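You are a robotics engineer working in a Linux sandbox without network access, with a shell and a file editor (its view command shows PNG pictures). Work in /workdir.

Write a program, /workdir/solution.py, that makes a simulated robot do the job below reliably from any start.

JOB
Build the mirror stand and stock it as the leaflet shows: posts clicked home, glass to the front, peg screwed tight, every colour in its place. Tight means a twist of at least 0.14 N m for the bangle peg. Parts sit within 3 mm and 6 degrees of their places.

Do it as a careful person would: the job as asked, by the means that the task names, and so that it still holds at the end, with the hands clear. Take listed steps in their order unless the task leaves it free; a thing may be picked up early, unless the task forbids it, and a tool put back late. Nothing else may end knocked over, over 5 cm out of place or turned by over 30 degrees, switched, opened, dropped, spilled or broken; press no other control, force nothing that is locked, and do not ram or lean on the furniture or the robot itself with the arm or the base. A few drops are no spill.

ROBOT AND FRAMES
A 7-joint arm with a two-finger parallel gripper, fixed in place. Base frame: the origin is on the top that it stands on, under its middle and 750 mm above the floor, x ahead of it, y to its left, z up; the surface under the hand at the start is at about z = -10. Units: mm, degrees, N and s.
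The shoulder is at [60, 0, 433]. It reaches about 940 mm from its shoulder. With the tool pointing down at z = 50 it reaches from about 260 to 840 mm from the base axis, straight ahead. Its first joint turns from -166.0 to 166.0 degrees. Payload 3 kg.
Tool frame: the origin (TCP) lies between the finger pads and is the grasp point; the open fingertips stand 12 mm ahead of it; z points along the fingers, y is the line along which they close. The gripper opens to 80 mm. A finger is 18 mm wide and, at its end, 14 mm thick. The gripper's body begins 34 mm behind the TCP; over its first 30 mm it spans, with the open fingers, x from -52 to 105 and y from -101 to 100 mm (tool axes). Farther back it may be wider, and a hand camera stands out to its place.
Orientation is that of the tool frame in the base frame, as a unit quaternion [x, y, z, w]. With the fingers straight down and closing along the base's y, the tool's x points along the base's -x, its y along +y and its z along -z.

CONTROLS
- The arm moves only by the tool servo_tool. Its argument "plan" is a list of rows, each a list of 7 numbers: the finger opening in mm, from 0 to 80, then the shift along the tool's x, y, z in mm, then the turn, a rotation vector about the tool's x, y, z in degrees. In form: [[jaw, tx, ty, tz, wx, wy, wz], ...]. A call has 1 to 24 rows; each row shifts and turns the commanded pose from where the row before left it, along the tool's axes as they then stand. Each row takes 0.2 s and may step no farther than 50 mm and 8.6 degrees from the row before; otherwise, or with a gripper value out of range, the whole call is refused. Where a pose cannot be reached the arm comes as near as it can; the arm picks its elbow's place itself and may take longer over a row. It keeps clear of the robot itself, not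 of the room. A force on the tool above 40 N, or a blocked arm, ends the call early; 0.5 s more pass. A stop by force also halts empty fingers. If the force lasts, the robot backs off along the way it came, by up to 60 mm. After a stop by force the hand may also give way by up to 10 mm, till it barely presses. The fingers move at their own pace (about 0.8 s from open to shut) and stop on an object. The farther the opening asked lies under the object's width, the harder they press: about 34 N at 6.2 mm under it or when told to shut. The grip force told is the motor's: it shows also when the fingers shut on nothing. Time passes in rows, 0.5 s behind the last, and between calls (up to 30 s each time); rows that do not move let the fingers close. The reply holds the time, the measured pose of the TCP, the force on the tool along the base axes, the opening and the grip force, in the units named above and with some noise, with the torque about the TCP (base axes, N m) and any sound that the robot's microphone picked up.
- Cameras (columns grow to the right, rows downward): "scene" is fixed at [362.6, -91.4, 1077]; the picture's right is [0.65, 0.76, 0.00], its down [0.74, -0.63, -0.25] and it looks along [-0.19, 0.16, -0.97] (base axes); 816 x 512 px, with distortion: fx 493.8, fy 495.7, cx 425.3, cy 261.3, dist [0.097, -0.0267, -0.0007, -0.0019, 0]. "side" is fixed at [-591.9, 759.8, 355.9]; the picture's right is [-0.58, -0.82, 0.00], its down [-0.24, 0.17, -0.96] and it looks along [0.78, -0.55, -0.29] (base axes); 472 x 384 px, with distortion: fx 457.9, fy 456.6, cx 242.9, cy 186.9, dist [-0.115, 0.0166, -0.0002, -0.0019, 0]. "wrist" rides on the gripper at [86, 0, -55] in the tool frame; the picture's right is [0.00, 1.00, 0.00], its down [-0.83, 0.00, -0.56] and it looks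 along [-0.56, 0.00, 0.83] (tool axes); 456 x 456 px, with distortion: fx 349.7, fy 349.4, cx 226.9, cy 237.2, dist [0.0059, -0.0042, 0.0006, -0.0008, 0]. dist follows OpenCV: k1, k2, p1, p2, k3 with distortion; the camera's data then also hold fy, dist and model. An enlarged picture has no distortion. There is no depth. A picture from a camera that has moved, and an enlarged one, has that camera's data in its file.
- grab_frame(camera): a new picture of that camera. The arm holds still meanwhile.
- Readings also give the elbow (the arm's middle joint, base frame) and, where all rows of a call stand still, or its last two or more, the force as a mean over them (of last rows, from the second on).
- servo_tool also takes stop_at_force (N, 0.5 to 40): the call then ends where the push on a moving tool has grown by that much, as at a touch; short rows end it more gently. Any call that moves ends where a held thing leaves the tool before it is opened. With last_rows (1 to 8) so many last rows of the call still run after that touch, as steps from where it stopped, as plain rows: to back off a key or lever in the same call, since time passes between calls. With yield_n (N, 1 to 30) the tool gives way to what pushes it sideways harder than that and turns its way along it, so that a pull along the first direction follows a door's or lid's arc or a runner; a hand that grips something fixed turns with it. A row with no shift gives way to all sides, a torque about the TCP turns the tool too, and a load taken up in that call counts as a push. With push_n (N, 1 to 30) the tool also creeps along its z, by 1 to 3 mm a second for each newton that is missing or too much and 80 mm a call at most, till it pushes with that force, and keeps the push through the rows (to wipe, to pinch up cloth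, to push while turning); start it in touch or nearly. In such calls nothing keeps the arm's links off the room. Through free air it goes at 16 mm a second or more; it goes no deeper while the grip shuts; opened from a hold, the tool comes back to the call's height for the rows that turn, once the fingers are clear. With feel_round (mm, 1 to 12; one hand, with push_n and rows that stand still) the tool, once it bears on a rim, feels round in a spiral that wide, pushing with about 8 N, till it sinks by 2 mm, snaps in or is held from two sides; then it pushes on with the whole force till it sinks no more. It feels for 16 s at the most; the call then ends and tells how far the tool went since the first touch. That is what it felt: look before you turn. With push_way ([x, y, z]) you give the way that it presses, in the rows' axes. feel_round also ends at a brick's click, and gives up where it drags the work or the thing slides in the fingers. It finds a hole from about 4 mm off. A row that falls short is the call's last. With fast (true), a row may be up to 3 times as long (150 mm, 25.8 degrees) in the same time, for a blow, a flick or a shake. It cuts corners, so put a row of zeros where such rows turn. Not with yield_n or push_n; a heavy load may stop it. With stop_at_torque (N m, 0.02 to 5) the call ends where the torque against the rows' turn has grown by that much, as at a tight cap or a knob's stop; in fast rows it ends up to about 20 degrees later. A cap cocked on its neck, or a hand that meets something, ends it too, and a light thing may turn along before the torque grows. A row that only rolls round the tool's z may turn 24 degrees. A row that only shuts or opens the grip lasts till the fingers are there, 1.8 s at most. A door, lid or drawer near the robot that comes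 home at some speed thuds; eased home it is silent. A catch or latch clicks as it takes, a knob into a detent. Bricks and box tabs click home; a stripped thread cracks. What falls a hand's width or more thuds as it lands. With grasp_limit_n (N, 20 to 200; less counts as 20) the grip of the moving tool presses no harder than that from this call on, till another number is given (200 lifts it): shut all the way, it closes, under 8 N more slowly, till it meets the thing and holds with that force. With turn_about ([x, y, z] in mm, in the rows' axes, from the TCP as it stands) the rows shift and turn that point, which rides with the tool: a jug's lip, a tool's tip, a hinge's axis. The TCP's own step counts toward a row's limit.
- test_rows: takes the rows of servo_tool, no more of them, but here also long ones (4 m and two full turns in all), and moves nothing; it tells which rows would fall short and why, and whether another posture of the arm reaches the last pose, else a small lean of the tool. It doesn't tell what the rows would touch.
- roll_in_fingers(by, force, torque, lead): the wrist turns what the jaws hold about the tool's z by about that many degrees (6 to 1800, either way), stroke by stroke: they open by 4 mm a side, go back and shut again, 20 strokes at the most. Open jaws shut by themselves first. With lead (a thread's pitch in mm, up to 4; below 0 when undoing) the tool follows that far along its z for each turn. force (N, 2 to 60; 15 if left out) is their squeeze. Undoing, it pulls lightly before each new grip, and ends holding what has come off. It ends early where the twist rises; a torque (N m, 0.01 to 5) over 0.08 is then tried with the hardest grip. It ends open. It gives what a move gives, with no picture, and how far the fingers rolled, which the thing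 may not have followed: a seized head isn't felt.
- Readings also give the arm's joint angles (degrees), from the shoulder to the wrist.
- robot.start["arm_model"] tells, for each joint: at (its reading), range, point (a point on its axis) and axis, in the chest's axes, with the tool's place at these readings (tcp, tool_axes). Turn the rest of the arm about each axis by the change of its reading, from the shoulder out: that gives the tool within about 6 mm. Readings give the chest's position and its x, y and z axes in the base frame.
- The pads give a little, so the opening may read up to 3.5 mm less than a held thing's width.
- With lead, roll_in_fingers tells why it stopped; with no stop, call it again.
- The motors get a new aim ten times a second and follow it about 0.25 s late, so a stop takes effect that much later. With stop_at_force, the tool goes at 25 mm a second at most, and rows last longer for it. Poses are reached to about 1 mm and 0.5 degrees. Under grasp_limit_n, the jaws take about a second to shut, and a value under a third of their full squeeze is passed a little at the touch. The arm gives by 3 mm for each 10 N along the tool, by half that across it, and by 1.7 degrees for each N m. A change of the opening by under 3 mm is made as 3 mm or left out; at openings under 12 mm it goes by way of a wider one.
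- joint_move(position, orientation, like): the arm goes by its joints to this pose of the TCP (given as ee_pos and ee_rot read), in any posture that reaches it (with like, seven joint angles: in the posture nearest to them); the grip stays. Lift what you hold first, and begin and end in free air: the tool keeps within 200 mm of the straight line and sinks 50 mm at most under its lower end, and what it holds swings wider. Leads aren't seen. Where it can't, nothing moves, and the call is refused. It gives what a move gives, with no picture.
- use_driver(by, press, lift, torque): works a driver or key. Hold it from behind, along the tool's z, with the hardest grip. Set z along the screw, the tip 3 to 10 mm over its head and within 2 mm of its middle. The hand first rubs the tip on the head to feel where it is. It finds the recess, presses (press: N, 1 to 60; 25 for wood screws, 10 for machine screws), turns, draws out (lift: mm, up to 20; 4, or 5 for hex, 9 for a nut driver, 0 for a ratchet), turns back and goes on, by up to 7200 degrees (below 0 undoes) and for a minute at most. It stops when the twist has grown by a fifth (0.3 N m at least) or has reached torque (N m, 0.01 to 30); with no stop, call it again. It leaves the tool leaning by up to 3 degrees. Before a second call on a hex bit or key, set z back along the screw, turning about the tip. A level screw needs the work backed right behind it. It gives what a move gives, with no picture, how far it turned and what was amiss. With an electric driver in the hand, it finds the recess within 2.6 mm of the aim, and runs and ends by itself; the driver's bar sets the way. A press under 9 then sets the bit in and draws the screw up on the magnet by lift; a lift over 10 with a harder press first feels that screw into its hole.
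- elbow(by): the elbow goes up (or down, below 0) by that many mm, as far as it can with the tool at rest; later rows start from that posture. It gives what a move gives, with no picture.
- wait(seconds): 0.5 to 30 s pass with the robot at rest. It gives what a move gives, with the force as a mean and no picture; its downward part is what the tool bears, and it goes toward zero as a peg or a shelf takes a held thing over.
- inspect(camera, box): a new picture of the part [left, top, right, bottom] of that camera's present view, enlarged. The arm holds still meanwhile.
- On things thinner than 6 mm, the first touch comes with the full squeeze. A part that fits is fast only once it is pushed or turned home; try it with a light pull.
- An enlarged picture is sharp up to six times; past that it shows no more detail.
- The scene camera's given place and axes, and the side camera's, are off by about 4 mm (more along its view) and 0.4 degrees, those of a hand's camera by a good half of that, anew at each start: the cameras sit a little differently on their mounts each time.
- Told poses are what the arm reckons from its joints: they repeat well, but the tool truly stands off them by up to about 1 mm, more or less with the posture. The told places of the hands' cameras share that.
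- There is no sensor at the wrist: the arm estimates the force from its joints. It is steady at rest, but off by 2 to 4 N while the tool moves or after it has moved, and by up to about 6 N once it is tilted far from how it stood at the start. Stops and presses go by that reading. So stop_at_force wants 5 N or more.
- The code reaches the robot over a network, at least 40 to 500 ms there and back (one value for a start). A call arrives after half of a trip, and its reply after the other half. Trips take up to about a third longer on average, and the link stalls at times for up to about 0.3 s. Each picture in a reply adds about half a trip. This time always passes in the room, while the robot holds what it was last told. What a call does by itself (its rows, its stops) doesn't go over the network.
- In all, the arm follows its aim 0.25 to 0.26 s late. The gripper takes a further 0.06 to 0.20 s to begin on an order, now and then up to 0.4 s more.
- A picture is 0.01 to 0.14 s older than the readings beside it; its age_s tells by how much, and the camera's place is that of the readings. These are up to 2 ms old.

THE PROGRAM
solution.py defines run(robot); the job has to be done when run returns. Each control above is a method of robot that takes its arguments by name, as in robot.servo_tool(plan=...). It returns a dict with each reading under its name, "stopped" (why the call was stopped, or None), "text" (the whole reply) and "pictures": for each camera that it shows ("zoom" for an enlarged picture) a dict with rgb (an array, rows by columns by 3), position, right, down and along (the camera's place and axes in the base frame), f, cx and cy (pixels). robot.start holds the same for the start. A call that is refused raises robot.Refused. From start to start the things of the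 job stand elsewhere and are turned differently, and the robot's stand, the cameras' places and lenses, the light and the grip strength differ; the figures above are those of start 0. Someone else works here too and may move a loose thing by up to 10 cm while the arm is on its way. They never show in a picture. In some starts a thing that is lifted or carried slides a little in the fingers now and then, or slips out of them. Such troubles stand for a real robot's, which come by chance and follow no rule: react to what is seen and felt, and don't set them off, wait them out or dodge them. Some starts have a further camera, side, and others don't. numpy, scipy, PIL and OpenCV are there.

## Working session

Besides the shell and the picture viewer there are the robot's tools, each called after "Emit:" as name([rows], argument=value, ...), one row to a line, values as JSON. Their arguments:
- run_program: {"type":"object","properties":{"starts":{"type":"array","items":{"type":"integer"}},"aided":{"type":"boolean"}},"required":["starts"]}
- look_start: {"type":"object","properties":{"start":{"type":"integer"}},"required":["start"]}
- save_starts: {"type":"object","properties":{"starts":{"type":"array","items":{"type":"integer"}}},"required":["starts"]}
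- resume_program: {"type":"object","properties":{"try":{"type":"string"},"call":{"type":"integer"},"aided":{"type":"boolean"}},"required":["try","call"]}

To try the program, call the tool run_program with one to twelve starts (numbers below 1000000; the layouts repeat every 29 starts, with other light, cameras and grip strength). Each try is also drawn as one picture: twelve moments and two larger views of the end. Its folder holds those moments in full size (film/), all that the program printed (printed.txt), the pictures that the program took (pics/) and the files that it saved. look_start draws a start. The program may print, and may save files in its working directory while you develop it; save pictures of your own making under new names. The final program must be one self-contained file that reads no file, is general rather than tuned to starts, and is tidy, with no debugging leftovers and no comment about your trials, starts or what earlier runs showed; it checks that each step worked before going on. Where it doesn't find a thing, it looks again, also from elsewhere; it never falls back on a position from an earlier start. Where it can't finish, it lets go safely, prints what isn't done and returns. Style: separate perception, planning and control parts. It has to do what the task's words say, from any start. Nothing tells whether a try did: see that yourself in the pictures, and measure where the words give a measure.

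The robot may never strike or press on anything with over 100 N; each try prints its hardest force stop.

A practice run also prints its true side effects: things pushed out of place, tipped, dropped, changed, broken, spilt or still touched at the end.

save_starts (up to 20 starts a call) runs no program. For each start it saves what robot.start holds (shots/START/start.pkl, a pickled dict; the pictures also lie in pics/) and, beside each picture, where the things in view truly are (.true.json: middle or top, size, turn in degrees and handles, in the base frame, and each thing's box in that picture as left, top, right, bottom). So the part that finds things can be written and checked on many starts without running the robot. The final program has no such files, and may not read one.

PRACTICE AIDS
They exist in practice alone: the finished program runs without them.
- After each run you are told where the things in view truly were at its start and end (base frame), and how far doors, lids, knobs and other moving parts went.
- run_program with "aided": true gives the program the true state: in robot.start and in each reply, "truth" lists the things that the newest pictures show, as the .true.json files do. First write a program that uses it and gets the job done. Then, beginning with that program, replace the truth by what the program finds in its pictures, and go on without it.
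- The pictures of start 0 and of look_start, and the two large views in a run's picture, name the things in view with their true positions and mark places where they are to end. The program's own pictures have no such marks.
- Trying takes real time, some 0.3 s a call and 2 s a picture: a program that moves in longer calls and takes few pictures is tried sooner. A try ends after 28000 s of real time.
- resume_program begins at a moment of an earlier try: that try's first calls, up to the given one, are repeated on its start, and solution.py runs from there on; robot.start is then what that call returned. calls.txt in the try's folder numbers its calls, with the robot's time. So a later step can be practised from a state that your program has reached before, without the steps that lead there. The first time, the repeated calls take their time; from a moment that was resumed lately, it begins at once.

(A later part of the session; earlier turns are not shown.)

Emit:
run_program(starts=[1,2,3,7,8,10,12,17], aided=true)

```text
start 1: the program ran to its end; ended at 506 s after 281 calls; force stops 0; side effects: none; picture: runs/027_start1/film.png
truly, at the start (base frame, mm): mirror middle [41.0, 478.0, 67.0], turned -59.0 degrees; top rail middle [-117.0, 382.0, 19.0], turned -59.0 degrees; bangle middle [573.0, -45.0, 13.0], turned -115.0 degrees; lipstick rack middle [362.0, -98.0, 19.0], turned -48.0 degrees; brush holder middle [347.0, -201.0, 21.0], turned -54.0 degrees; red lipstick middle [446.0, -74.0, 41.0], turned 57.0 degrees; pink lipstick middle [368.0, -12.0, 41.0], turned -48.0 degrees; orange lipstick middle [462.0, -141.0, 41.0], turned 15.0 degrees; purple lipstick middle [435.0, 36.0, 41.0], turned 133.0 degrees; teal nail polish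 middle [419.0, -9.0, 38.0], turned -51.0 degrees; yellow nail polish middle [462.0, -27.0, 38.0], turned -48.0 degrees; black powder brush middle [515.0, -122.0, 17.0], turned -120.0 degrees; white blusher brush middle [507.0, 20.0, 66.0], turned -48.0 degrees; grooved post middle [-76.0, 478.0, 79.0], turned -59.0 degrees; grooved post middle [-45.0, 426.0, 79.0], turned -59.0 degrees; bangle peg middle [-8.0, 367.0, 31.0], turned 121.0 degrees
truly, at the end (base frame, mm): mirror middle [268.0, 244.0, 83.0], turned -47.0 degrees; top rail middle [268.0, 243.0, 152.0], turned 133.0 degrees; bangle middle [573.0, -45.0, 13.0], turned -115.0 degrees; lipstick rack middle [362.0, -98.0, 19.0], turned -48.0 degrees; brush holder middle [120.0, 289.0, 31.0], turned 134.0 degrees; red lipstick middle [446.0, -74.0, 41.0], turned 57.0 degrees; pink lipstick middle [368.0, -12.0, 41.0], turned -48.0 degrees; orange lipstick middle [462.0, -141.0, 41.0], turned 15.0 degrees; purple lipstick middle [435.0, 36.0, 41.0], turned 133.0 degrees; teal nail polish middle [419.0, -9.0, 38.0], turned -51.0 degrees; yellow nail polish middle [462.0, -27.0, 38.0], turned -48.0 degrees; black powder brush middle [515.0, -122.0, 17.0], turned -120.0 degrees; white blusher brush middle [507.0, 20.0, 66.0], turned -48.0 degrees; grooved post middle [208.0, 307.0, 83.0], turned -47.0 degrees; grooved post middle [329.0, 179.0, 83.0], turned 133.0 degrees; bangle peg middle [296.0, 97.0, 47.0], turned 92.0 degrees
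                                                                                                                                                                                                                                                                                                                                                                                                                                                                                                                                                                                                                                                                                                                                                                                                                                                                                                                                                                                                                                                                                                                                                                                                                                                                                                                                                                                                                                                                                                                                                                                                                                                                                                                                                                                                                                                                                                                                                                                                                                                                                                                                                                                                                                                                                                                                                                                                                                                                                                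                                    
open: ['lipstick rack', 'red lipstick', 'pink lipstick'] 723 s

start 2: the program ran to its end; ended at 1124 s after 654 calls; force stops 0; side effects: none; picture: runs/027_start2/film.png
truly, at the start (base frame, mm): mirror middle [367.0, 296.0, 67.0], turned -100.0 degrees; top rail middle [184.0, 327.0, 19.0], turned -100.0 degrees; bangle middle [370.0, -423.0, 13.0], turned -91.0 degrees; lipstick rack middle [195.0, -325.0, 19.0], turned -91.0 degrees; brush holder middle [215.0, -435.0, 28.0], turned -91.0 degrees; red lipstick middle [256.0, -356.0, 41.0], turned -91.0 degrees; pink lipstick middle [258.0, -266.0, 41.0], turned -91.0 degrees; orange lipstick middle [293.0, -435.0, 41.0], turned 150.0 degrees; purple lipstick middle [244.0, -310.0, 41.0], turned -169.0 degrees; teal nail polish middle [327.0, -273.0, 38.0], turned -41.0 degrees; yellow nail polish middle [316.0, -342.0, 38.0], turned -91.0 degrees; black powder brush middle [408.0, -245.0, 17.0], turned 75.0 degrees; white blusher brush middle [382.0, -338.0, 67.0], turned -91.0 degrees; grooved post middle [278.0, 372.0, 79.0], turned -100.0 degrees; grooved post middle [268.0, 313.0, 79.0], turned -100.0 degrees; bangle peg middle [250.0, 259.0, 25.0], turned -66.0 degrees
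truly, at the end (base frame, mm): mirror middle [363.0, -20.0, 83.0], turned -90.0 degrees; top rail middle [363.0, -21.0, 152.0], turned 90.0 degrees; bangle middle [283.0, -146.0, 29.0], turned -46.0 degrees; lipstick rack middle [273.0, 11.0, 23.0], turned 90.0 degrees; brush holder middle [286.0, 114.0, 32.0], turned -90.0 degrees; red lipstick middle [273.0, 61.0, 49.0], turned -90.0 degrees; pink lipstick middle [273.0, 28.0, 49.0], turned 179.0 degrees; orange lipstick middle [273.0, -5.0, 49.0], turned -180.0 degrees; purple lipstick middle [273.0, -38.0, 49.0], turned 90.0 degrees; teal nail polish middle [260.0, -83.0, 42.0], turned 3.0 degrees; yellow nail polish middle [318.0, -348.0, 38.0], turned -95.0 degrees; black powder brush middle [411.0, -219.0, 11.0], turned -92.0 degrees; white blusher brush middle [382.0, -338.0, 67.0], turned -91.0 degrees; grooved post middle [363.0, 67.0, 84.0], turned -90.0 degrees; grooved post middle [363.0, -109.0, 84.0], turned 90.0 degrees; bangle peg middle [283.0, -146.0, 47.0], turned -160.0 degrees
                                                                                                                                                                                                                                                                                                                                                                                                                                                                                                                                                                                                                                                                                                                                                                                                                                                                                                                                                                                                                                                                                                                                                                                                                                                                                                                                                                                  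                                                                                                                                                                                                                                                                                                                                                                                                                                                                                                                                                                                                                                                                                                                                                                                                                                                                                                                                                                                                                                                                                                                                
open: ['yellow nail polish', 'black powder brush', 'white blusher brush'] 1361 s

start 3: the program ran to its end; ended at 1840 s after 973 calls; force stops 0; side effects: none; picture: runs/027_start3/film.png
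truly, at the start (base frame, mm): mirror middle [49.0, 493.0, 60.0], turned -42.0 degrees; top rail middle [-74.0, 355.0, 12.0], turned -42.0 degrees; bangle middle [549.0, 5.0, 6.0], turned -144.0 degrees; lipstick rack middle [363.0, -59.0, 12.0], turned 135.0 degrees; brush holder middle [289.0, -138.0, 15.0], turned 67.0 degrees; red lipstick middle [450.0, -47.0, 34.0], turned 58.0 degrees; pink lipstick middle [368.0, 13.0, 34.0], turned -46.0 degrees; orange lipstick middle [498.0, -49.0, 34.0], turned -46.0 degrees; purple lipstick middle [441.0, 4.0, 34.0], turned 94.0 degrees; teal nail polish middle [422.0, 44.0, 31.0], turned -46.0 degrees; yellow nail polish middle [521.0, -85.0, 31.0], turned 46.0 degrees; black powder brush middle [469.0, 89.0, 60.0], turned -46.0 degrees; white blusher brush middle [507.0, 49.0, 60.0], turned -46.0 degrees; grooved post middle [-62.0, 458.0, 72.0], turned -42.0 degrees; grooved post middle [-17.0, 418.0, 72.0], turned -42.0 degrees; bangle peg middle [35.0, 372.0, 24.0], turned 138.0 degrees
truly, at the end (base frame, mm): mirror middle [291.0, 250.0, 76.0], turned -46.0 degrees; top rail middle [291.0, 250.0, 145.0], turned 134.0 degrees; bangle middle [320.0, 105.0, 22.0], turned 154.0 degrees; lipstick rack middle [204.0, 211.0, 16.0], turned 134.0 degrees; brush holder middle [142.0, 295.0, 25.0], turned 134.0 degrees; red lipstick middle [169.0, 246.0, 42.0], turned 44.0 degrees; pink lipstick middle [192.0, 223.0, 42.0], turned -46.0 degrees; orange lipstick middle [215.0, 199.0, 42.0], turned -136.0 degrees; purple lipstick middle [238.0, 175.0, 42.0], turned 44.0 degrees; teal nail polish middle [259.0, 135.0, 35.0], turned 41.0 degrees; yellow nail polish middle [294.0, 168.0, 35.0], turned -45.0 degrees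; black powder brush middle [157.0, 308.0, 68.0], turned 89.0 degrees; white blusher brush middle [128.0, 281.0, 68.0], turned -35.0 degrees; grooved post middle [230.0, 314.0, 76.0], turned -46.0 degrees; grooved post middle [351.0, 187.0, 76.0], turned -46.0 degrees; bangle peg middle [319.0, 105.0, 40.0], turned -162.0 degrees
                                                                                                                                                                                                                                                                                                                                                                                                                                                                                                                                                                                                                                                                                                                                                                                                                                                                                                                                                                                                                                                                                                                                                                                                                                                                                                                                                                                                                                                                                                                                                                                                                                                                                                                                                                                                                                                                                                                                                                                                                                                                                                                                                    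                                                                                                                                                                                                                                                                                                                                                                                    
open: ['black powder brush', 'white blusher brush'] 2143 s

start 7: the program ran to its end; ended at 317 s after 186 calls; force stops 0; side effects: none; picture: runs/027_start7/film.png
truly, at the start (base frame, mm): mirror middle [395.0, 390.0, 62.0], turned -90.0 degrees; top rail middle [112.0, 288.0, 7.0], turned -2.0 degrees; bangle middle [373.0, -356.0, 8.0], turned -97.0 degrees; lipstick rack middle [221.0, -232.0, 14.0], turned 92.0 degrees; brush holder middle [217.0, -352.0, 23.0], turned -97.0 degrees; red lipstick middle [267.0, -277.0, 36.0], turned -97.0 degrees; pink lipstick middle [278.0, -188.0, 36.0], turned -97.0 degrees; orange lipstick middle [442.0, -133.0, 30.0], turned -164.0 degrees; purple lipstick middle [272.0, -232.0, 36.0], turned -97.0 degrees; teal nail polish middle [298.0, -358.0, 33.0], turned -145.0 degrees; yellow nail polish middle [348.0, -277.0, 33.0], turned -156.0 degrees; black powder brush middle [551.0, -248.0, 6.0], turned 122.0 degrees; white blusher brush middle [393.0, -273.0, 62.0], turned -97.0 degrees; grooved post middle [294.0, 450.0, 75.0], turned -90.0 degrees; grooved post middle [295.0, 390.0, 75.0], turned -90.0 degrees; bangle peg middle [295.0, 320.0, 26.0], turned 90.0 degrees
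truly, at the end (base frame, mm): mirror middle [381.0, 64.0, 78.0], turned -91.0 degrees; top rail middle [380.0, 64.0, 148.0], turned -91.0 degrees; bangle middle [373.0, -356.0, 8.0], turned -97.0 degrees; lipstick rack middle [221.0, -232.0, 14.0], turned 92.0 degrees; brush holder middle [217.0, -352.0, 23.0], turned -97.0 degrees; red lipstick middle [267.0, -277.0, 36.0], turned -97.0 degrees; pink lipstick middle [278.0, -188.0, 36.0], turned -97.0 degrees; orange lipstick middle [442.0, -133.0, 30.0], turned -164.0 degrees; purple lipstick middle [272.0, -232.0, 36.0], turned -97.0 degrees; teal nail polish middle [298.0, -358.0, 33.0], turned -145.0 degrees; yellow nail polish middle [348.0, -277.0, 33.0], turned -156.0 degrees; black powder brush middle [551.0, -248.0, 6.0], turned 122.0 degrees; white blusher brush middle [393.0, -273.0, 62.0], turned -97.0 degrees; grooved post middle [382.0, 152.0, 79.0], turned -91.0 degrees; grooved post middle [378.0, -24.0, 79.0], turned -91.0 degrees; bangle peg middle [295.0, 320.0, 26.0], turned 90.0 degrees
                                                                                                                                                                                                                                                                                                                                                                                                                                                                                                                                                                                                                                                                                                                                                                                                                                                                                                                                                                                                                                                                                                                                                                                                                                                                                                                                                                       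                                                                                                                                                                                                                                                                                                                                                                                                                                                                                                                                                                                                                                                                                                                                                                                                                                                                                                                                                                                                                                                                                                                                                                     
open: ['top rail', 'bangle peg', 'brush holder'] 511 s

start 8: the program ran to its end; ended at 1591 s after 868 calls; force stops 0; side effects: none; picture: runs/027_start8/film.png
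truly, at the start (base frame, mm): mirror middle [335.0, 342.0, 68.0], turned -94.0 degrees; top rail middle [151.0, 357.0, 20.0], turned -94.0 degrees; bangle middle [352.0, -373.0, 14.0], turned 86.0 degrees; lipstick rack middle [226.0, -307.0, 20.0], turned -86.0 degrees; brush holder middle [104.0, -355.0, 22.0], turned 141.0 degrees; red lipstick middle [420.0, -422.0, 42.0], turned 82.0 degrees; pink lipstick middle [308.0, -298.0, 42.0], turned 32.0 degrees; orange lipstick middle [280.0, -421.0, 42.0], turned -146.0 degrees; purple lipstick middle [422.0, -348.0, 42.0], turned -4.0 degrees; teal nail polish middle [344.0, -253.0, 39.0], turned -86.0 degrees; yellow nail polish middle [349.0, -313.0, 39.0], turned -86.0 degrees; black powder brush middle [409.0, -248.0, 67.0], turned -86.0 degrees; white blusher brush middle [413.0, -303.0, 67.0], turned -86.0 degrees; grooved post middle [240.0, 410.0, 80.0], turned -94.0 degrees; grooved post middle [235.0, 350.0, 80.0], turned -94.0 degrees; bangle peg middle [245.0, 269.0, 26.0], turned -113.0 degrees
truly, at the end (base frame, mm): mirror middle [372.0, -4.0, 84.0], turned -88.0 degrees; top rail middle [371.0, -5.0, 153.0], turned 92.0 degrees; bangle middle [296.0, -133.0, 30.0], turned 58.0 degrees; lipstick rack middle [280.0, 24.0, 24.0], turned -88.0 degrees; brush holder middle [288.0, 127.0, 32.0], turned 92.0 degrees; red lipstick middle [278.0, 73.0, 50.0], turned 3.0 degrees; pink lipstick middle [279.0, 40.0, 50.0], turned 3.0 degrees; orange lipstick middle [280.0, 7.0, 50.0], turned -88.0 degrees; purple lipstick middle [282.0, -26.0, 50.0], turned 92.0 degrees; teal nail polish middle [271.0, -70.0, 43.0], turned -9.0 degrees; yellow nail polish middle [318.0, -69.0, 43.0], turned -99.0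 degrees; black powder brush middle [308.0, 128.0, 75.0], turned 125.0 degrees; white blusher brush middle [268.0, 126.0, 75.0], turned 78.0 degrees; grooved post middle [368.0, 84.0, 84.0], turned -88.0 degrees; grooved post middle [375.0, -92.0, 84.0], turned -88.0 degrees; bangle peg middle [296.0, -132.0, 48.0], turned 98.0 degrees
                                                                                                                                                                                                                                                                                                                                                                                                                                                                                                                                                                                                                                                                                                                                                                                                                                                                                                                                                                                                                                                                                                                                                                                                                                                                                                                                                                                                                                                                                                                                                                                                                                                                                                                                                                                                                                                                                                                                                                                                                                                                                                                                              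                                                                                                                                                                                                                                                                                                                                                                       
open: ['orange lipstick', 'black powder brush', 'white blusher brush'] 1665 s

start 10: the program ran to its end; ended at 1194 s after 672 calls; force stops 0; side effects: none; picture: runs/027_start10/film.png
truly, at the start (base frame, mm): mirror middle [350.0, 215.0, 59.0], turned -87.0 degrees; top rail middle [165.0, 205.0, 11.0], turned -87.0 degrees; bangle middle [385.0, -523.0, 5.0], turned -89.0 degrees; lipstick rack middle [104.0, -368.0, 5.0], turned 86.0 degrees; brush holder middle [102.0, -505.0, 13.0], turned 27.0 degrees; red lipstick middle [319.0, -544.0, 33.0], turned -102.0 degrees; pink lipstick middle [247.0, -522.0, 33.0], turned -22.0 degrees; orange lipstick middle [319.0, -504.0, 33.0], turned -89.0 degrees; purple lipstick middle [318.0, -467.0, 33.0], turned -120.0 degrees; teal nail polish middle [417.0, -379.0, 30.0], turned 141.0 degrees; yellow nail polish middle [322.0, -394.0, 30.0], turned 4.0 degrees; black powder brush middle [504.0, -464.0, 2.0], turned -156.0 degrees; white blusher brush middle [393.0, -438.0, 58.0], turned -89.0 degrees; grooved post middle [246.0, 270.0, 71.0], turned -87.0 degrees; grooved post middle [250.0, 210.0, 71.0], turned -87.0 degrees; bangle peg middle [254.0, 140.0, 23.0], turned 93.0 degrees
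truly, at the end (base frame, mm): mirror middle [373.0, -143.0, 75.0], turned -89.0 degrees; top rail middle [373.0, -144.0, 144.0], turned 91.0 degrees; bangle middle [296.0, -272.0, 21.0], turned -163.0 degrees; lipstick rack middle [282.0, -113.0, 15.0], turned -89.0 degrees; brush holder middle [294.0, -10.0, 23.0], turned -89.0 degrees; red lipstick middle [282.0, -63.0, 41.0], turned -180.0 degrees; pink lipstick middle [282.0, -96.0, 41.0], turned -89.0 degrees; orange lipstick middle [283.0, -129.0, 41.0], turned -179.0 degrees; purple lipstick middle [283.0, -163.0, 41.0], turned -179.0 degrees; teal nail polish middle [271.0, -207.0, 34.0], turned 141.0 degrees; yellow nail polish middle [319.0, -207.0, 34.0], turned -11.0 degrees; black powder brush middle [314.0, -9.0, 66.0], turned -8.0 degrees; white blusher brush middle [274.0, -10.0, 66.0], turned 46.0 degrees; grooved post middle [371.0, -56.0, 75.0], turned 91.0 degrees; grooved post middle [374.0, -232.0, 75.0], turned 91.0 degrees; bangle peg middle [295.0, -270.0, 39.0], turned 37.0 degrees
                                                                                                                                                                                                                                                                                                                                                                                                                                                                                                                                                                                                                                                                                                                                                                                                                                                                                                                                                                                                                                                                                                                                                                                                                                                                                                                                                                        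                                                                                                                                                                                                                                                                                                                                                                                                                                                                                                                                                                                                                                                                                                                                                                                                                                                                                                                                                                                                                                                                                                                                                                
open: ['black powder brush', 'white blusher brush'] 1467 s

start 12: the program did not end by itself; ended at 76 s after 52 calls; force stops 0; side effects: none; picture: runs/027_start12/film.png
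truly, at the start (base frame, mm): mirror middle [550.0, 66.0, 66.0], turned -125.0 degrees; top rail middle [398.0, 172.0, 18.0], turned -125.0 degrees; bangle middle [89.0, -472.0, 12.0], turned 56.0 degrees; lipstick rack middle [-1.0, -297.0, 18.0], turned -130.0 degrees; brush holder middle [-55.0, -396.0, 27.0], turned -130.0 degrees; red lipstick middle [27.0, -360.0, 40.0], turned -130.0 degrees; pink lipstick middle [85.0, -291.0, 40.0], turned -130.0 degrees; orange lipstick middle [114.0, -544.0, 34.0], turned 43.0 degrees; purple lipstick middle [56.0, -326.0, 40.0], turned -130.0 degrees; teal nail polish middle [-3.0, -456.0, 37.0], turned -138.0 degrees; yellow nail polish middle [58.0, -391.0, 37.0], turned 53.0 degrees; black powder brush middle [213.0, -451.0, 10.0], turned -23.0 degrees; white blusher brush middle [136.0, -425.0, 66.0], turned -130.0 degrees; grooved post middle [502.0, 173.0, 79.0], turned -125.0 degrees; grooved post middle [468.0, 123.0, 79.0], turned -125.0 degrees; bangle peg middle [405.0, 61.0, 24.0], turned -57.0 degrees
truly, at the end (base frame, mm): mirror middle [550.0, 66.0, 66.0], turned -125.0 degrees; top rail middle [398.0, 172.0, 18.0], turned -125.0 degrees; bangle middle [89.0, -472.0, 12.0], turned 56.0 degrees; lipstick rack middle [-1.0, -297.0, 18.0], turned -130.0 degrees; brush holder middle [-55.0, -396.0, 27.0], turned -130.0 degrees; red lipstick middle [27.0, -360.0, 40.0], turned -130.0 degrees; pink lipstick middle [85.0, -291.0, 40.0], turned -130.0 degrees; orange lipstick middle [114.0, -544.0, 34.0], turned 43.0 degrees; purple lipstick middle [56.0, -326.0, 40.0], turned -130.0 degrees; teal nail polish middle [-3.0, -456.0, 37.0], turned -138.0 degrees; yellow nail polish middle [58.0, -391.0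, 37.0], turned 53.0 degrees; black powder brush middle [213.0, -451.0, 10.0], turned -23.0 degrees; white blusher brush middle [136.0, -425.0, 66.0], turned -130.0 degrees; grooved post middle [502.0, 173.0, 79.0], turned -125.0 degrees; grooved post middle [468.0, 123.0, 79.0], turned -125.0 degrees; bangle peg middle [405.0, 61.0, 24.0], turned -57.0 degrees
[4] layout 0.91
[25] by joints [ -55.17   -9.29    0.34  167.03 -128.43   -6.18  -65.45] [ -51.5   -9.2   -3.2  166.8 -130.2   -6.   -63.8]
[28] board view 0.93
[28] board view 0.89
[28] board view 0.9
[28] board view 0.93
[28] board view 0.92
[28] board view 0.94
[28] finger view 0.95
[28] finger view 0.95
[28] calibration [ 1.36  0.21  3.52  0.02  0.11  0.23 -0.    0.02 -0.01 -0.   -0.01 -0.01  0.02 -2.35  0.93  3.74  0.1 ] 0.14
[28] board [ 272.22 -153.8    19.74] -129.9
[31] leaflet 0.0
[34] leaflet 0.82
[43] tray 0.68
[52] tray 0.67
[52] spot first post 0.68 [468.2  123.41  78.59  -0.    -0.     1.  ]
[52] spot second post 0.77 [502.2  172.56  78.45  -0.     0.     1.  ]
[52] spot mirror 0.67 [550.41  67.11  66.47  -0.01  -0.01   1.  ]
[52] spot top rail 0.71 [398.36 171.88  18.24   0.02  -0.01   1.  ]
[52] spot bangle peg 0.87 [405.24  60.86  23.71   0.51  -0.86   0.01]
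[52] spot brush holder 0.81 [ -54.16 -395.9    26.47    0.      0.      1.  ]
[52] spot lipstick rack 0.84 [  -0.56 -297.3    18.09    0.     -0.      1.  ]
[52] spot red lipstick 0.74 [  28.02 -360.2    40.47   -0.     -0.      1.  ]
[52] spot pink lipstick 0.75 [  85.64 -291.06   40.49   -0.     -0.      1.  ]
[52] spot orange lipstick 0.4 [ 114.57 -544.35   34.34   -0.      0.      1.  ]
[52] spot purple lipstick 0.77 [  56.74 -325.36   40.42   -0.      0.      1.  ]
[52] spot teal nail polish 0.76 [  -2.85 -456.06   37.24    0.      0.      1.  ]
[52] spot yellow nail polish 0.68 [  58.22 -390.77   37.19   -0.     -0.      1.  ]
[52] spot bangle 0.78 [  89.45 -471.89   12.24    0.     -0.      1.  ]

start 17: the program ran to its end; ended at 760 s after 458 calls; force stops 0; side effects: none; picture: runs/027_start17/film.png
truly, at the start (base frame, mm): mirror middle [401.0, 366.0, 67.0], turned -84.0 degrees; top rail middle [217.0, 346.0, 19.0], turned -84.0 degrees; bangle middle [319.0, -371.0, 13.0], turned -98.0 degrees; lipstick rack middle [157.0, -252.0, 19.0], turned -98.0 degrees; brush holder middle [49.0, -237.0, 22.0], turned -40.0 degrees; red lipstick middle [214.0, -290.0, 41.0], turned -98.0 degrees; pink lipstick middle [323.0, -226.0, 41.0], turned 97.0 degrees; orange lipstick middle [195.0, -380.0, 41.0], turned 70.0 degrees; purple lipstick middle [200.0, -234.0, 41.0], turned -95.0 degrees; teal nail polish middle [256.0, -324.0, 38.0], turned -107.0 degrees; yellow nail polish middle [235.0, -390.0, 38.0], turned 170.0 degrees; black powder brush middle [480.0, -406.0, 11.0], turned 175.0 degrees; white blusher brush middle [341.0, -288.0, 67.0], turned -98.0 degrees; grooved post middle [295.0, 415.0, 79.0], turned -84.0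 degrees; grooved post middle [301.0, 355.0, 79.0], turned -84.0 degrees; bangle peg middle [309.0, 286.0, 31.0], turned 96.0 degrees
truly, at the end (base frame, mm): mirror middle [357.0, -2.0, 83.0], turned -97.0 degrees; top rail middle [356.0, -2.0, 152.0], turned -97.0 degrees; bangle middle [319.0, -371.0, 13.0], turned -98.0 degrees; lipstick rack middle [272.0, 40.0, 23.0], turned 83.0 degrees; brush holder middle [297.0, 141.0, 32.0], turned 83.0 degrees; red lipstick middle [278.0, 89.0, 49.0], turned -97.0 degrees; pink lipstick middle [323.0, -225.0, 41.0], turned 97.0 degrees; orange lipstick middle [270.0, 23.0, 49.0], turned 83.0 degrees; purple lipstick middle [200.0, -234.0, 41.0], turned -95.0 degrees; teal nail polish middle [256.0, -324.0, 38.0], turned -107.0 degrees; yellow nail polish middle [235.0, -390.0, 38.0], turned 170.0 degrees; black powder brush middle [480.0, -406.0, 11.0], turned 175.0 degrees; white blusher brush middle [341.0, -288.0, 67.0], turned -98.0 degrees; grooved post middle [367.0, 85.0, 83.0], turned -97.0 degrees; grooved post middle [346.0, -90.0, 83.0], turned 83.0 degrees; bangle peg middle [262.0, -117.0, 47.0], turned 48.0 degrees
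                                                                                                                                                                                                                                                                                                                                                                                                                                                                                                                                                                                                                                                                                                                                                                                                                                                                                                                                                                                                                                                                                                                                                                                                                                                                                                                                                                                                                                                                                                                                                                                                                                                                                                                                                                                                                                                                                                                                                                                                                                                                                                                                                                                                                                                                                                                                                                                                                                                                                                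                             
open: ['pink lipstick', 'purple lipstick', 'teal nail polish'] 1030 s
```

```bash
cd /workdir; cat /tmp/plant.txt | cut -c1-220 | head -80; ps aux | grep python | head; wc -l dev/parts/*.py
```

```text
0 9 **lipstick rac:T63G0 pink lip:10/l22/RE
1 8 lipstick:10/l5
2 11 bangle p:21/l90/RE
3 10 lipstick:7/l0
4 14 lipstick:7/l0 **red lipstick:T96G0 **black powder:T0G49
5 9 bangle p:15/l90/RE
6 11 
7 12 top rail:9/l0 black po:7/l90
8 18 bangle p:18/l90/RE
9 140 black po:9/l90/RE
10 37 
11 16 
12 9 bangle p:9/l40/RE
13 8 **top rail:T0G166
14 7 **top rail:T0G159 bangle:7/l15
15 8 
16 8 
17 7 
18 8 black po:11/l90/RE
19 10 **lipstick rac:T149G0 **black powder:T0G65
20 12 **bangle peg:T6G11 **black powder:T0G55
21 7 
22 9 **top rail:T0G166 black po:14/l90
23 9 
24 8 
25 12 bangle p:10/l40/RE lipstick:6/l5 **black powder:T0G67
26 10 bangle p:17/l50/RE
27 9 lipstick:6/l0
28 12 lipstick:7/l5 brush ho:9/l40/RE **black powder:T0G72
29 8 
30 7 lipstick:10/l5
31 13 bangle p:20/l90/RE
32 8 lipstick:7/l0
33 13 **black powder:T0G66
34 23 bangle p:17/l40/RE **lipstick rac:T72G0 yellow n:7/l20
35 8 **top rail:T0G166
36 8 **top rail:T0G162 lipstick:7/l5
37 10 bangle p:18/l90/RE
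38 9 top rail:8/l30
39 8 lipstick:7/l0
agent     8511  0.0  0.0   4320  2644 ?        S    02:08   0:00 grep python
   266 dev/parts/10_geom.py
   446 dev/parts/20_kit.py
   387 dev/parts/30_view.py
    49 dev/parts/32_layout.py
   127 dev/parts/34_finder.py
   124 dev/parts/50_plan.py
   326 dev/parts/52_plan2.py
   138 dev/parts/60_control.py
   212 dev/parts/62_eyes.py
   203 dev/parts/64_hand.py
    78 dev/parts/70_job.py
  2356 total
```

```bash
cd /workdir; cat dev/parts/70_job.py; cat dev/dev.py; cat dev/p.sh
```

```text
# ======================================================================= the job


class Job:
    def __init__(self, robot):
        self.arm, self.world = Arm(robot), World()
        self.scout = Scout(self.arm, self.world)
        self.fitter = Fitter(self.arm, self.world, self.scout)

    def next_move(self, parts):
        """Of a step's open parts, the first that is easy to move, else the least hard."""
        plans = []
        for part in parts:
            plans.append((*plan_move(self.world, part, self.world.seat(part)), part))
            if plans[-1][0] < DETOUR + 1:
                break
        return min(plans, key=lambda plan: plan[0])[1:]

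    def find_lost(self):
        """Searches for lost parts; one that turns up in its place is done."""
        lost = [part for part in self.world.parts.values() if part.T is None]
        self.scout.find_lost()
        for part in lost:
            off, angle = part.kind.misfit(part.T, self.world.seat(part).T)
            part.placed = off < 2.5 and angle < 5

    def work_on(self, parts):
        take, give, seat, part = self.next_move(parts)
        if take is None:
            raise Setback(f"there is no way to move the {part.name}")
        log('==', part.name, take.cost, give.cost, 'lean', take.grasp.lean, take.grasp.T[:3, 3], 'h', give.height, take.q, give.q)
        self.fitter.pick(part, take)
        self.fitter.put(give, seat)

    def open_parts(self, names):
        return [self.world.parts[name] for name in names if not self.world.parts[name].placed]

    def do_step(self, names):
        for _ in range(6 + 4 * len(names)):
            try:
                self.find_lost()
                if not self.open_parts(names):
                    return
                mark(self)
                self.work_on(self.open_parts(names))
            except Setback as setback:
                print("Setback:", setback)
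                self.recover(setback)
        raise Setback("a step does not work out")

    def recover(self, setback):
        """Gets the hand empty, and keeps in mind where things went wrong."""
        fitter = self.fitter
        if not fitter.has_dropped() and fitter.station is not None and not isinstance(setback, Moved):
            self.world.mishaps.append(fitter.station.tool)
        if fitter.part is not None:
            fitter.set_down()

    def do(self):
        self.scout.survey()
        for _ in range(3):
            for names in STEPS:
                self.do_step(names)
            self.scout.inspect_work()
            if not self.open_parts(KINDS):
                return


def run(robot):
    job = Job(robot)
    try:
        job.do()
    except Setback as setback:
        print("Stopping:", setback)
    left = [part.name for part in job.open_parts(KINDS)]
    print("Not done: " + ", ".join(left) if left else "The mirror stand is built and stocked.")
# ---- dev only
import pickle,time,os,sys,json
np.set_printoptions(precision=2,suppress=True,linewidth=200)
CFG=json.load(open('/workdir/dev/cfg.json'))
KEPT=[];STATE={'n':0,'truth':[]};T0=time.time()
def log(*a): print(f"[{STATE['n']}]",*[round(float(x),2) if isinstance(x,(float,np.floating)) else x for x in a])
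def plain(o):
    if isinstance(o,View): return dict(_v=1,told=o.told,tool=o.tool,joints=o.joints,T=o.T,f=o.f,centre=o.centre,png=cv2.imencode('.png',o.rgb.astype(np.uint8))[1],blinds=plain(o.blinds))
    if isinstance(o,Boxes): return dict(_b=1,T=o.T,half=o.half)
    if isinstance(o,Shape): return dict(_s=1,rows=o.edges.rows,boxes=plain(o.boxes))
    if isinstance(o,World): return dict(_w=1,f={k:v for k,v in o.__dict__.items() if k!='parts'},p={n:{k:v for k,v in p.__dict__.items() if k!='kind'} for n,p in o.parts.items()})
    if isinstance(o,(list,tuple)): return [plain(x) for x in o]
    return copy.deepcopy(o)
def keep(tag,**k):
    with open('kept.pkl','ab') as f: pickle.dump(dict(tag=tag,n=STATE['n'],truth=STATE['truth'],**{a:plain(b) for a,b in k.items()}),f)
def mark(job):
    if STATE.get('last')==STATE['n'] and not STATE.get('end'): raise KeyboardInterrupt
    STATE['last']=STATE['n']
    log('MARK',round(time.time()-T0),'s');keep('mark',world=job.world,mount=job.arm.calibration.__dict__,jaw=job.arm.jaw)
_call=Arm.call
def call(self,control,**k):
    STATE['n']+=1
    try: r=_call(self,control,**k)
    except Setback: STATE['n']-=1;log('refused',np.array(k.get('like',[])),self.joints);raise
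    with open('calls.pkl','ab') as f: pickle.dump((STATE['n'],control,k,{a:b for a,b in r.items() if a not in ('pictures','text')}),f)
    if r.get('truth'):
        STATE['truth']=r['truth'];f=STATE['job'].fitter;held=f.part.name.replace('first','grooved').replace('second','grooved') if f.part else None
        if 'ee_pos' in r:
          near=sorted([t for t in r['truth'] if t['name']==held],key=lambda t:norm(np.array(t['centre'])-r['ee_pos']))
          if near and norm(np.array(near[0]['centre'])-r['ee_pos'])<110:
            c=apply(inv(self.told),near[0]['centre']);o=STATE.get('inhand')
            if o is None or o[0]!=held: STATE['inhand']=(held,c)
            elif norm(c-o[1])>2.6: log('TRUE SLIDE',held,c-o[1]);STATE['inhand']=(held,c)
          if not held: STATE['inhand']=None
          for t in r['truth']:
            if 'post' in t['name']: continue
            o=STATE.setdefault('where',{}).get(t['name']);STATE['where'][t['name']]=None if t['name']==held else t['centre']
            if o is not None and t['name']!=held and norm(np.array(o)-t['centre'])>4: log('TRUE MOVE',t['name'],o,t['centre'],t['tilt'],'tcp',r['ee_pos'])
          if held: STATE.setdefault('where',{})[held]=None
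    extra={a:b for a,b in r.items() if not a.startswith('stopped in row') and a not in ('taken','stops so far','every row is in reach') and 'joints allow' not in a and 'times; it' not in a and a not in ('stopped','text','clock','ee_pos','ee_rot','force','mean force','torque','grip_width','grip_force','joint angles','elbow','truth','pictures','chest position','chest axes')}
    if extra or (r['stopped'] and 'as much as' not in r['stopped']): log('  <',control,extra,r['stopped'] if r['stopped'] and 'as much as' not in r['stopped'] else '')
    return r
Arm.call=call
if CFG.get('aided'):
    SEEN={}
    _look=Arm.look
    def look(self,*a):
        v=_look(self,*a);SEEN.update({(t['name'],str(t['centre']) if 'post' in t['name'] else ''):t for t in STATE['truth']});return v
    Arm.look=look
    _survey=Scout.survey
    def survey(self): _survey(self);keep('truth',all=list(SEEN.values()))
    Scout.survey=survey
if 'run' in globals(): _run=run
else: _run=lambda robot: Job(robot).do()
_rec=Job.recover
def rec(self,s):
    _rec(self,s);STATE['sb']=STATE.get('sb',0)+(not isinstance(s,Moved))
    if STATE['sb']>=CFG.get('setbacks',4): raise KeyboardInterrupt
Job.recover=rec
_init=Job.__init__
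def init(self,robot):
    _init(self,robot);STATE['job']=self
    if CFG.get('resume'):
        path,n=CFG['resume'];STATE['n']=n
        f=open(f'/workdir/runs/{path}/kept.pkl','rb')
        while True:
            d=pickle.load(f)
            if d['tag']=='mark' and d['n']==n: break
        self.world.__dict__.update(d['world']['f'])
        for k,v in d['world']['p'].items(): self.world.parts[k].__dict__.update(v)
        for p in self.world.parts.values():
            if p.placed: p.T=self.world.seat(p).T
        self.arm.calibration.__dict__,self.arm.jaw=d['mount'],d['jaw']
        import glob
        self.arm.lenses={c:json.load(open(f'/workdir/runs/{CFG.get("first",path)}/pics/000_{c}.json'))|{'rgb':cv2.imread(f'/workdir/runs/{CFG.get("first",path)}/pics/000_{c}.png')} for c in ('wrist','scene')}
        Scout.survey=lambda self:None
Job.__init__=init
def run(robot):
    try: _run(robot)
    except (Setback,KeyboardInterrupt) as e: print('ENDED',e)
    except Exception: import traceback;print('CRASH',traceback.format_exc())
    STATE['end']=1
    job=STATE['job'];mark(job)
    if job.world.board is not None: np.save('board.npy',job.world.board)
    print(' '*2600);print('open:',[n for n,p in job.world.parts.items() if not p.placed][:3],round(time.time()-T0),'s')
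d=$(ls -d /workdir/runs/${1}* | tail -1); echo $d; sed 's/  */ /g' $d/printed.txt | grep -v '^ *$' | cut -c1-${2:-200}
```

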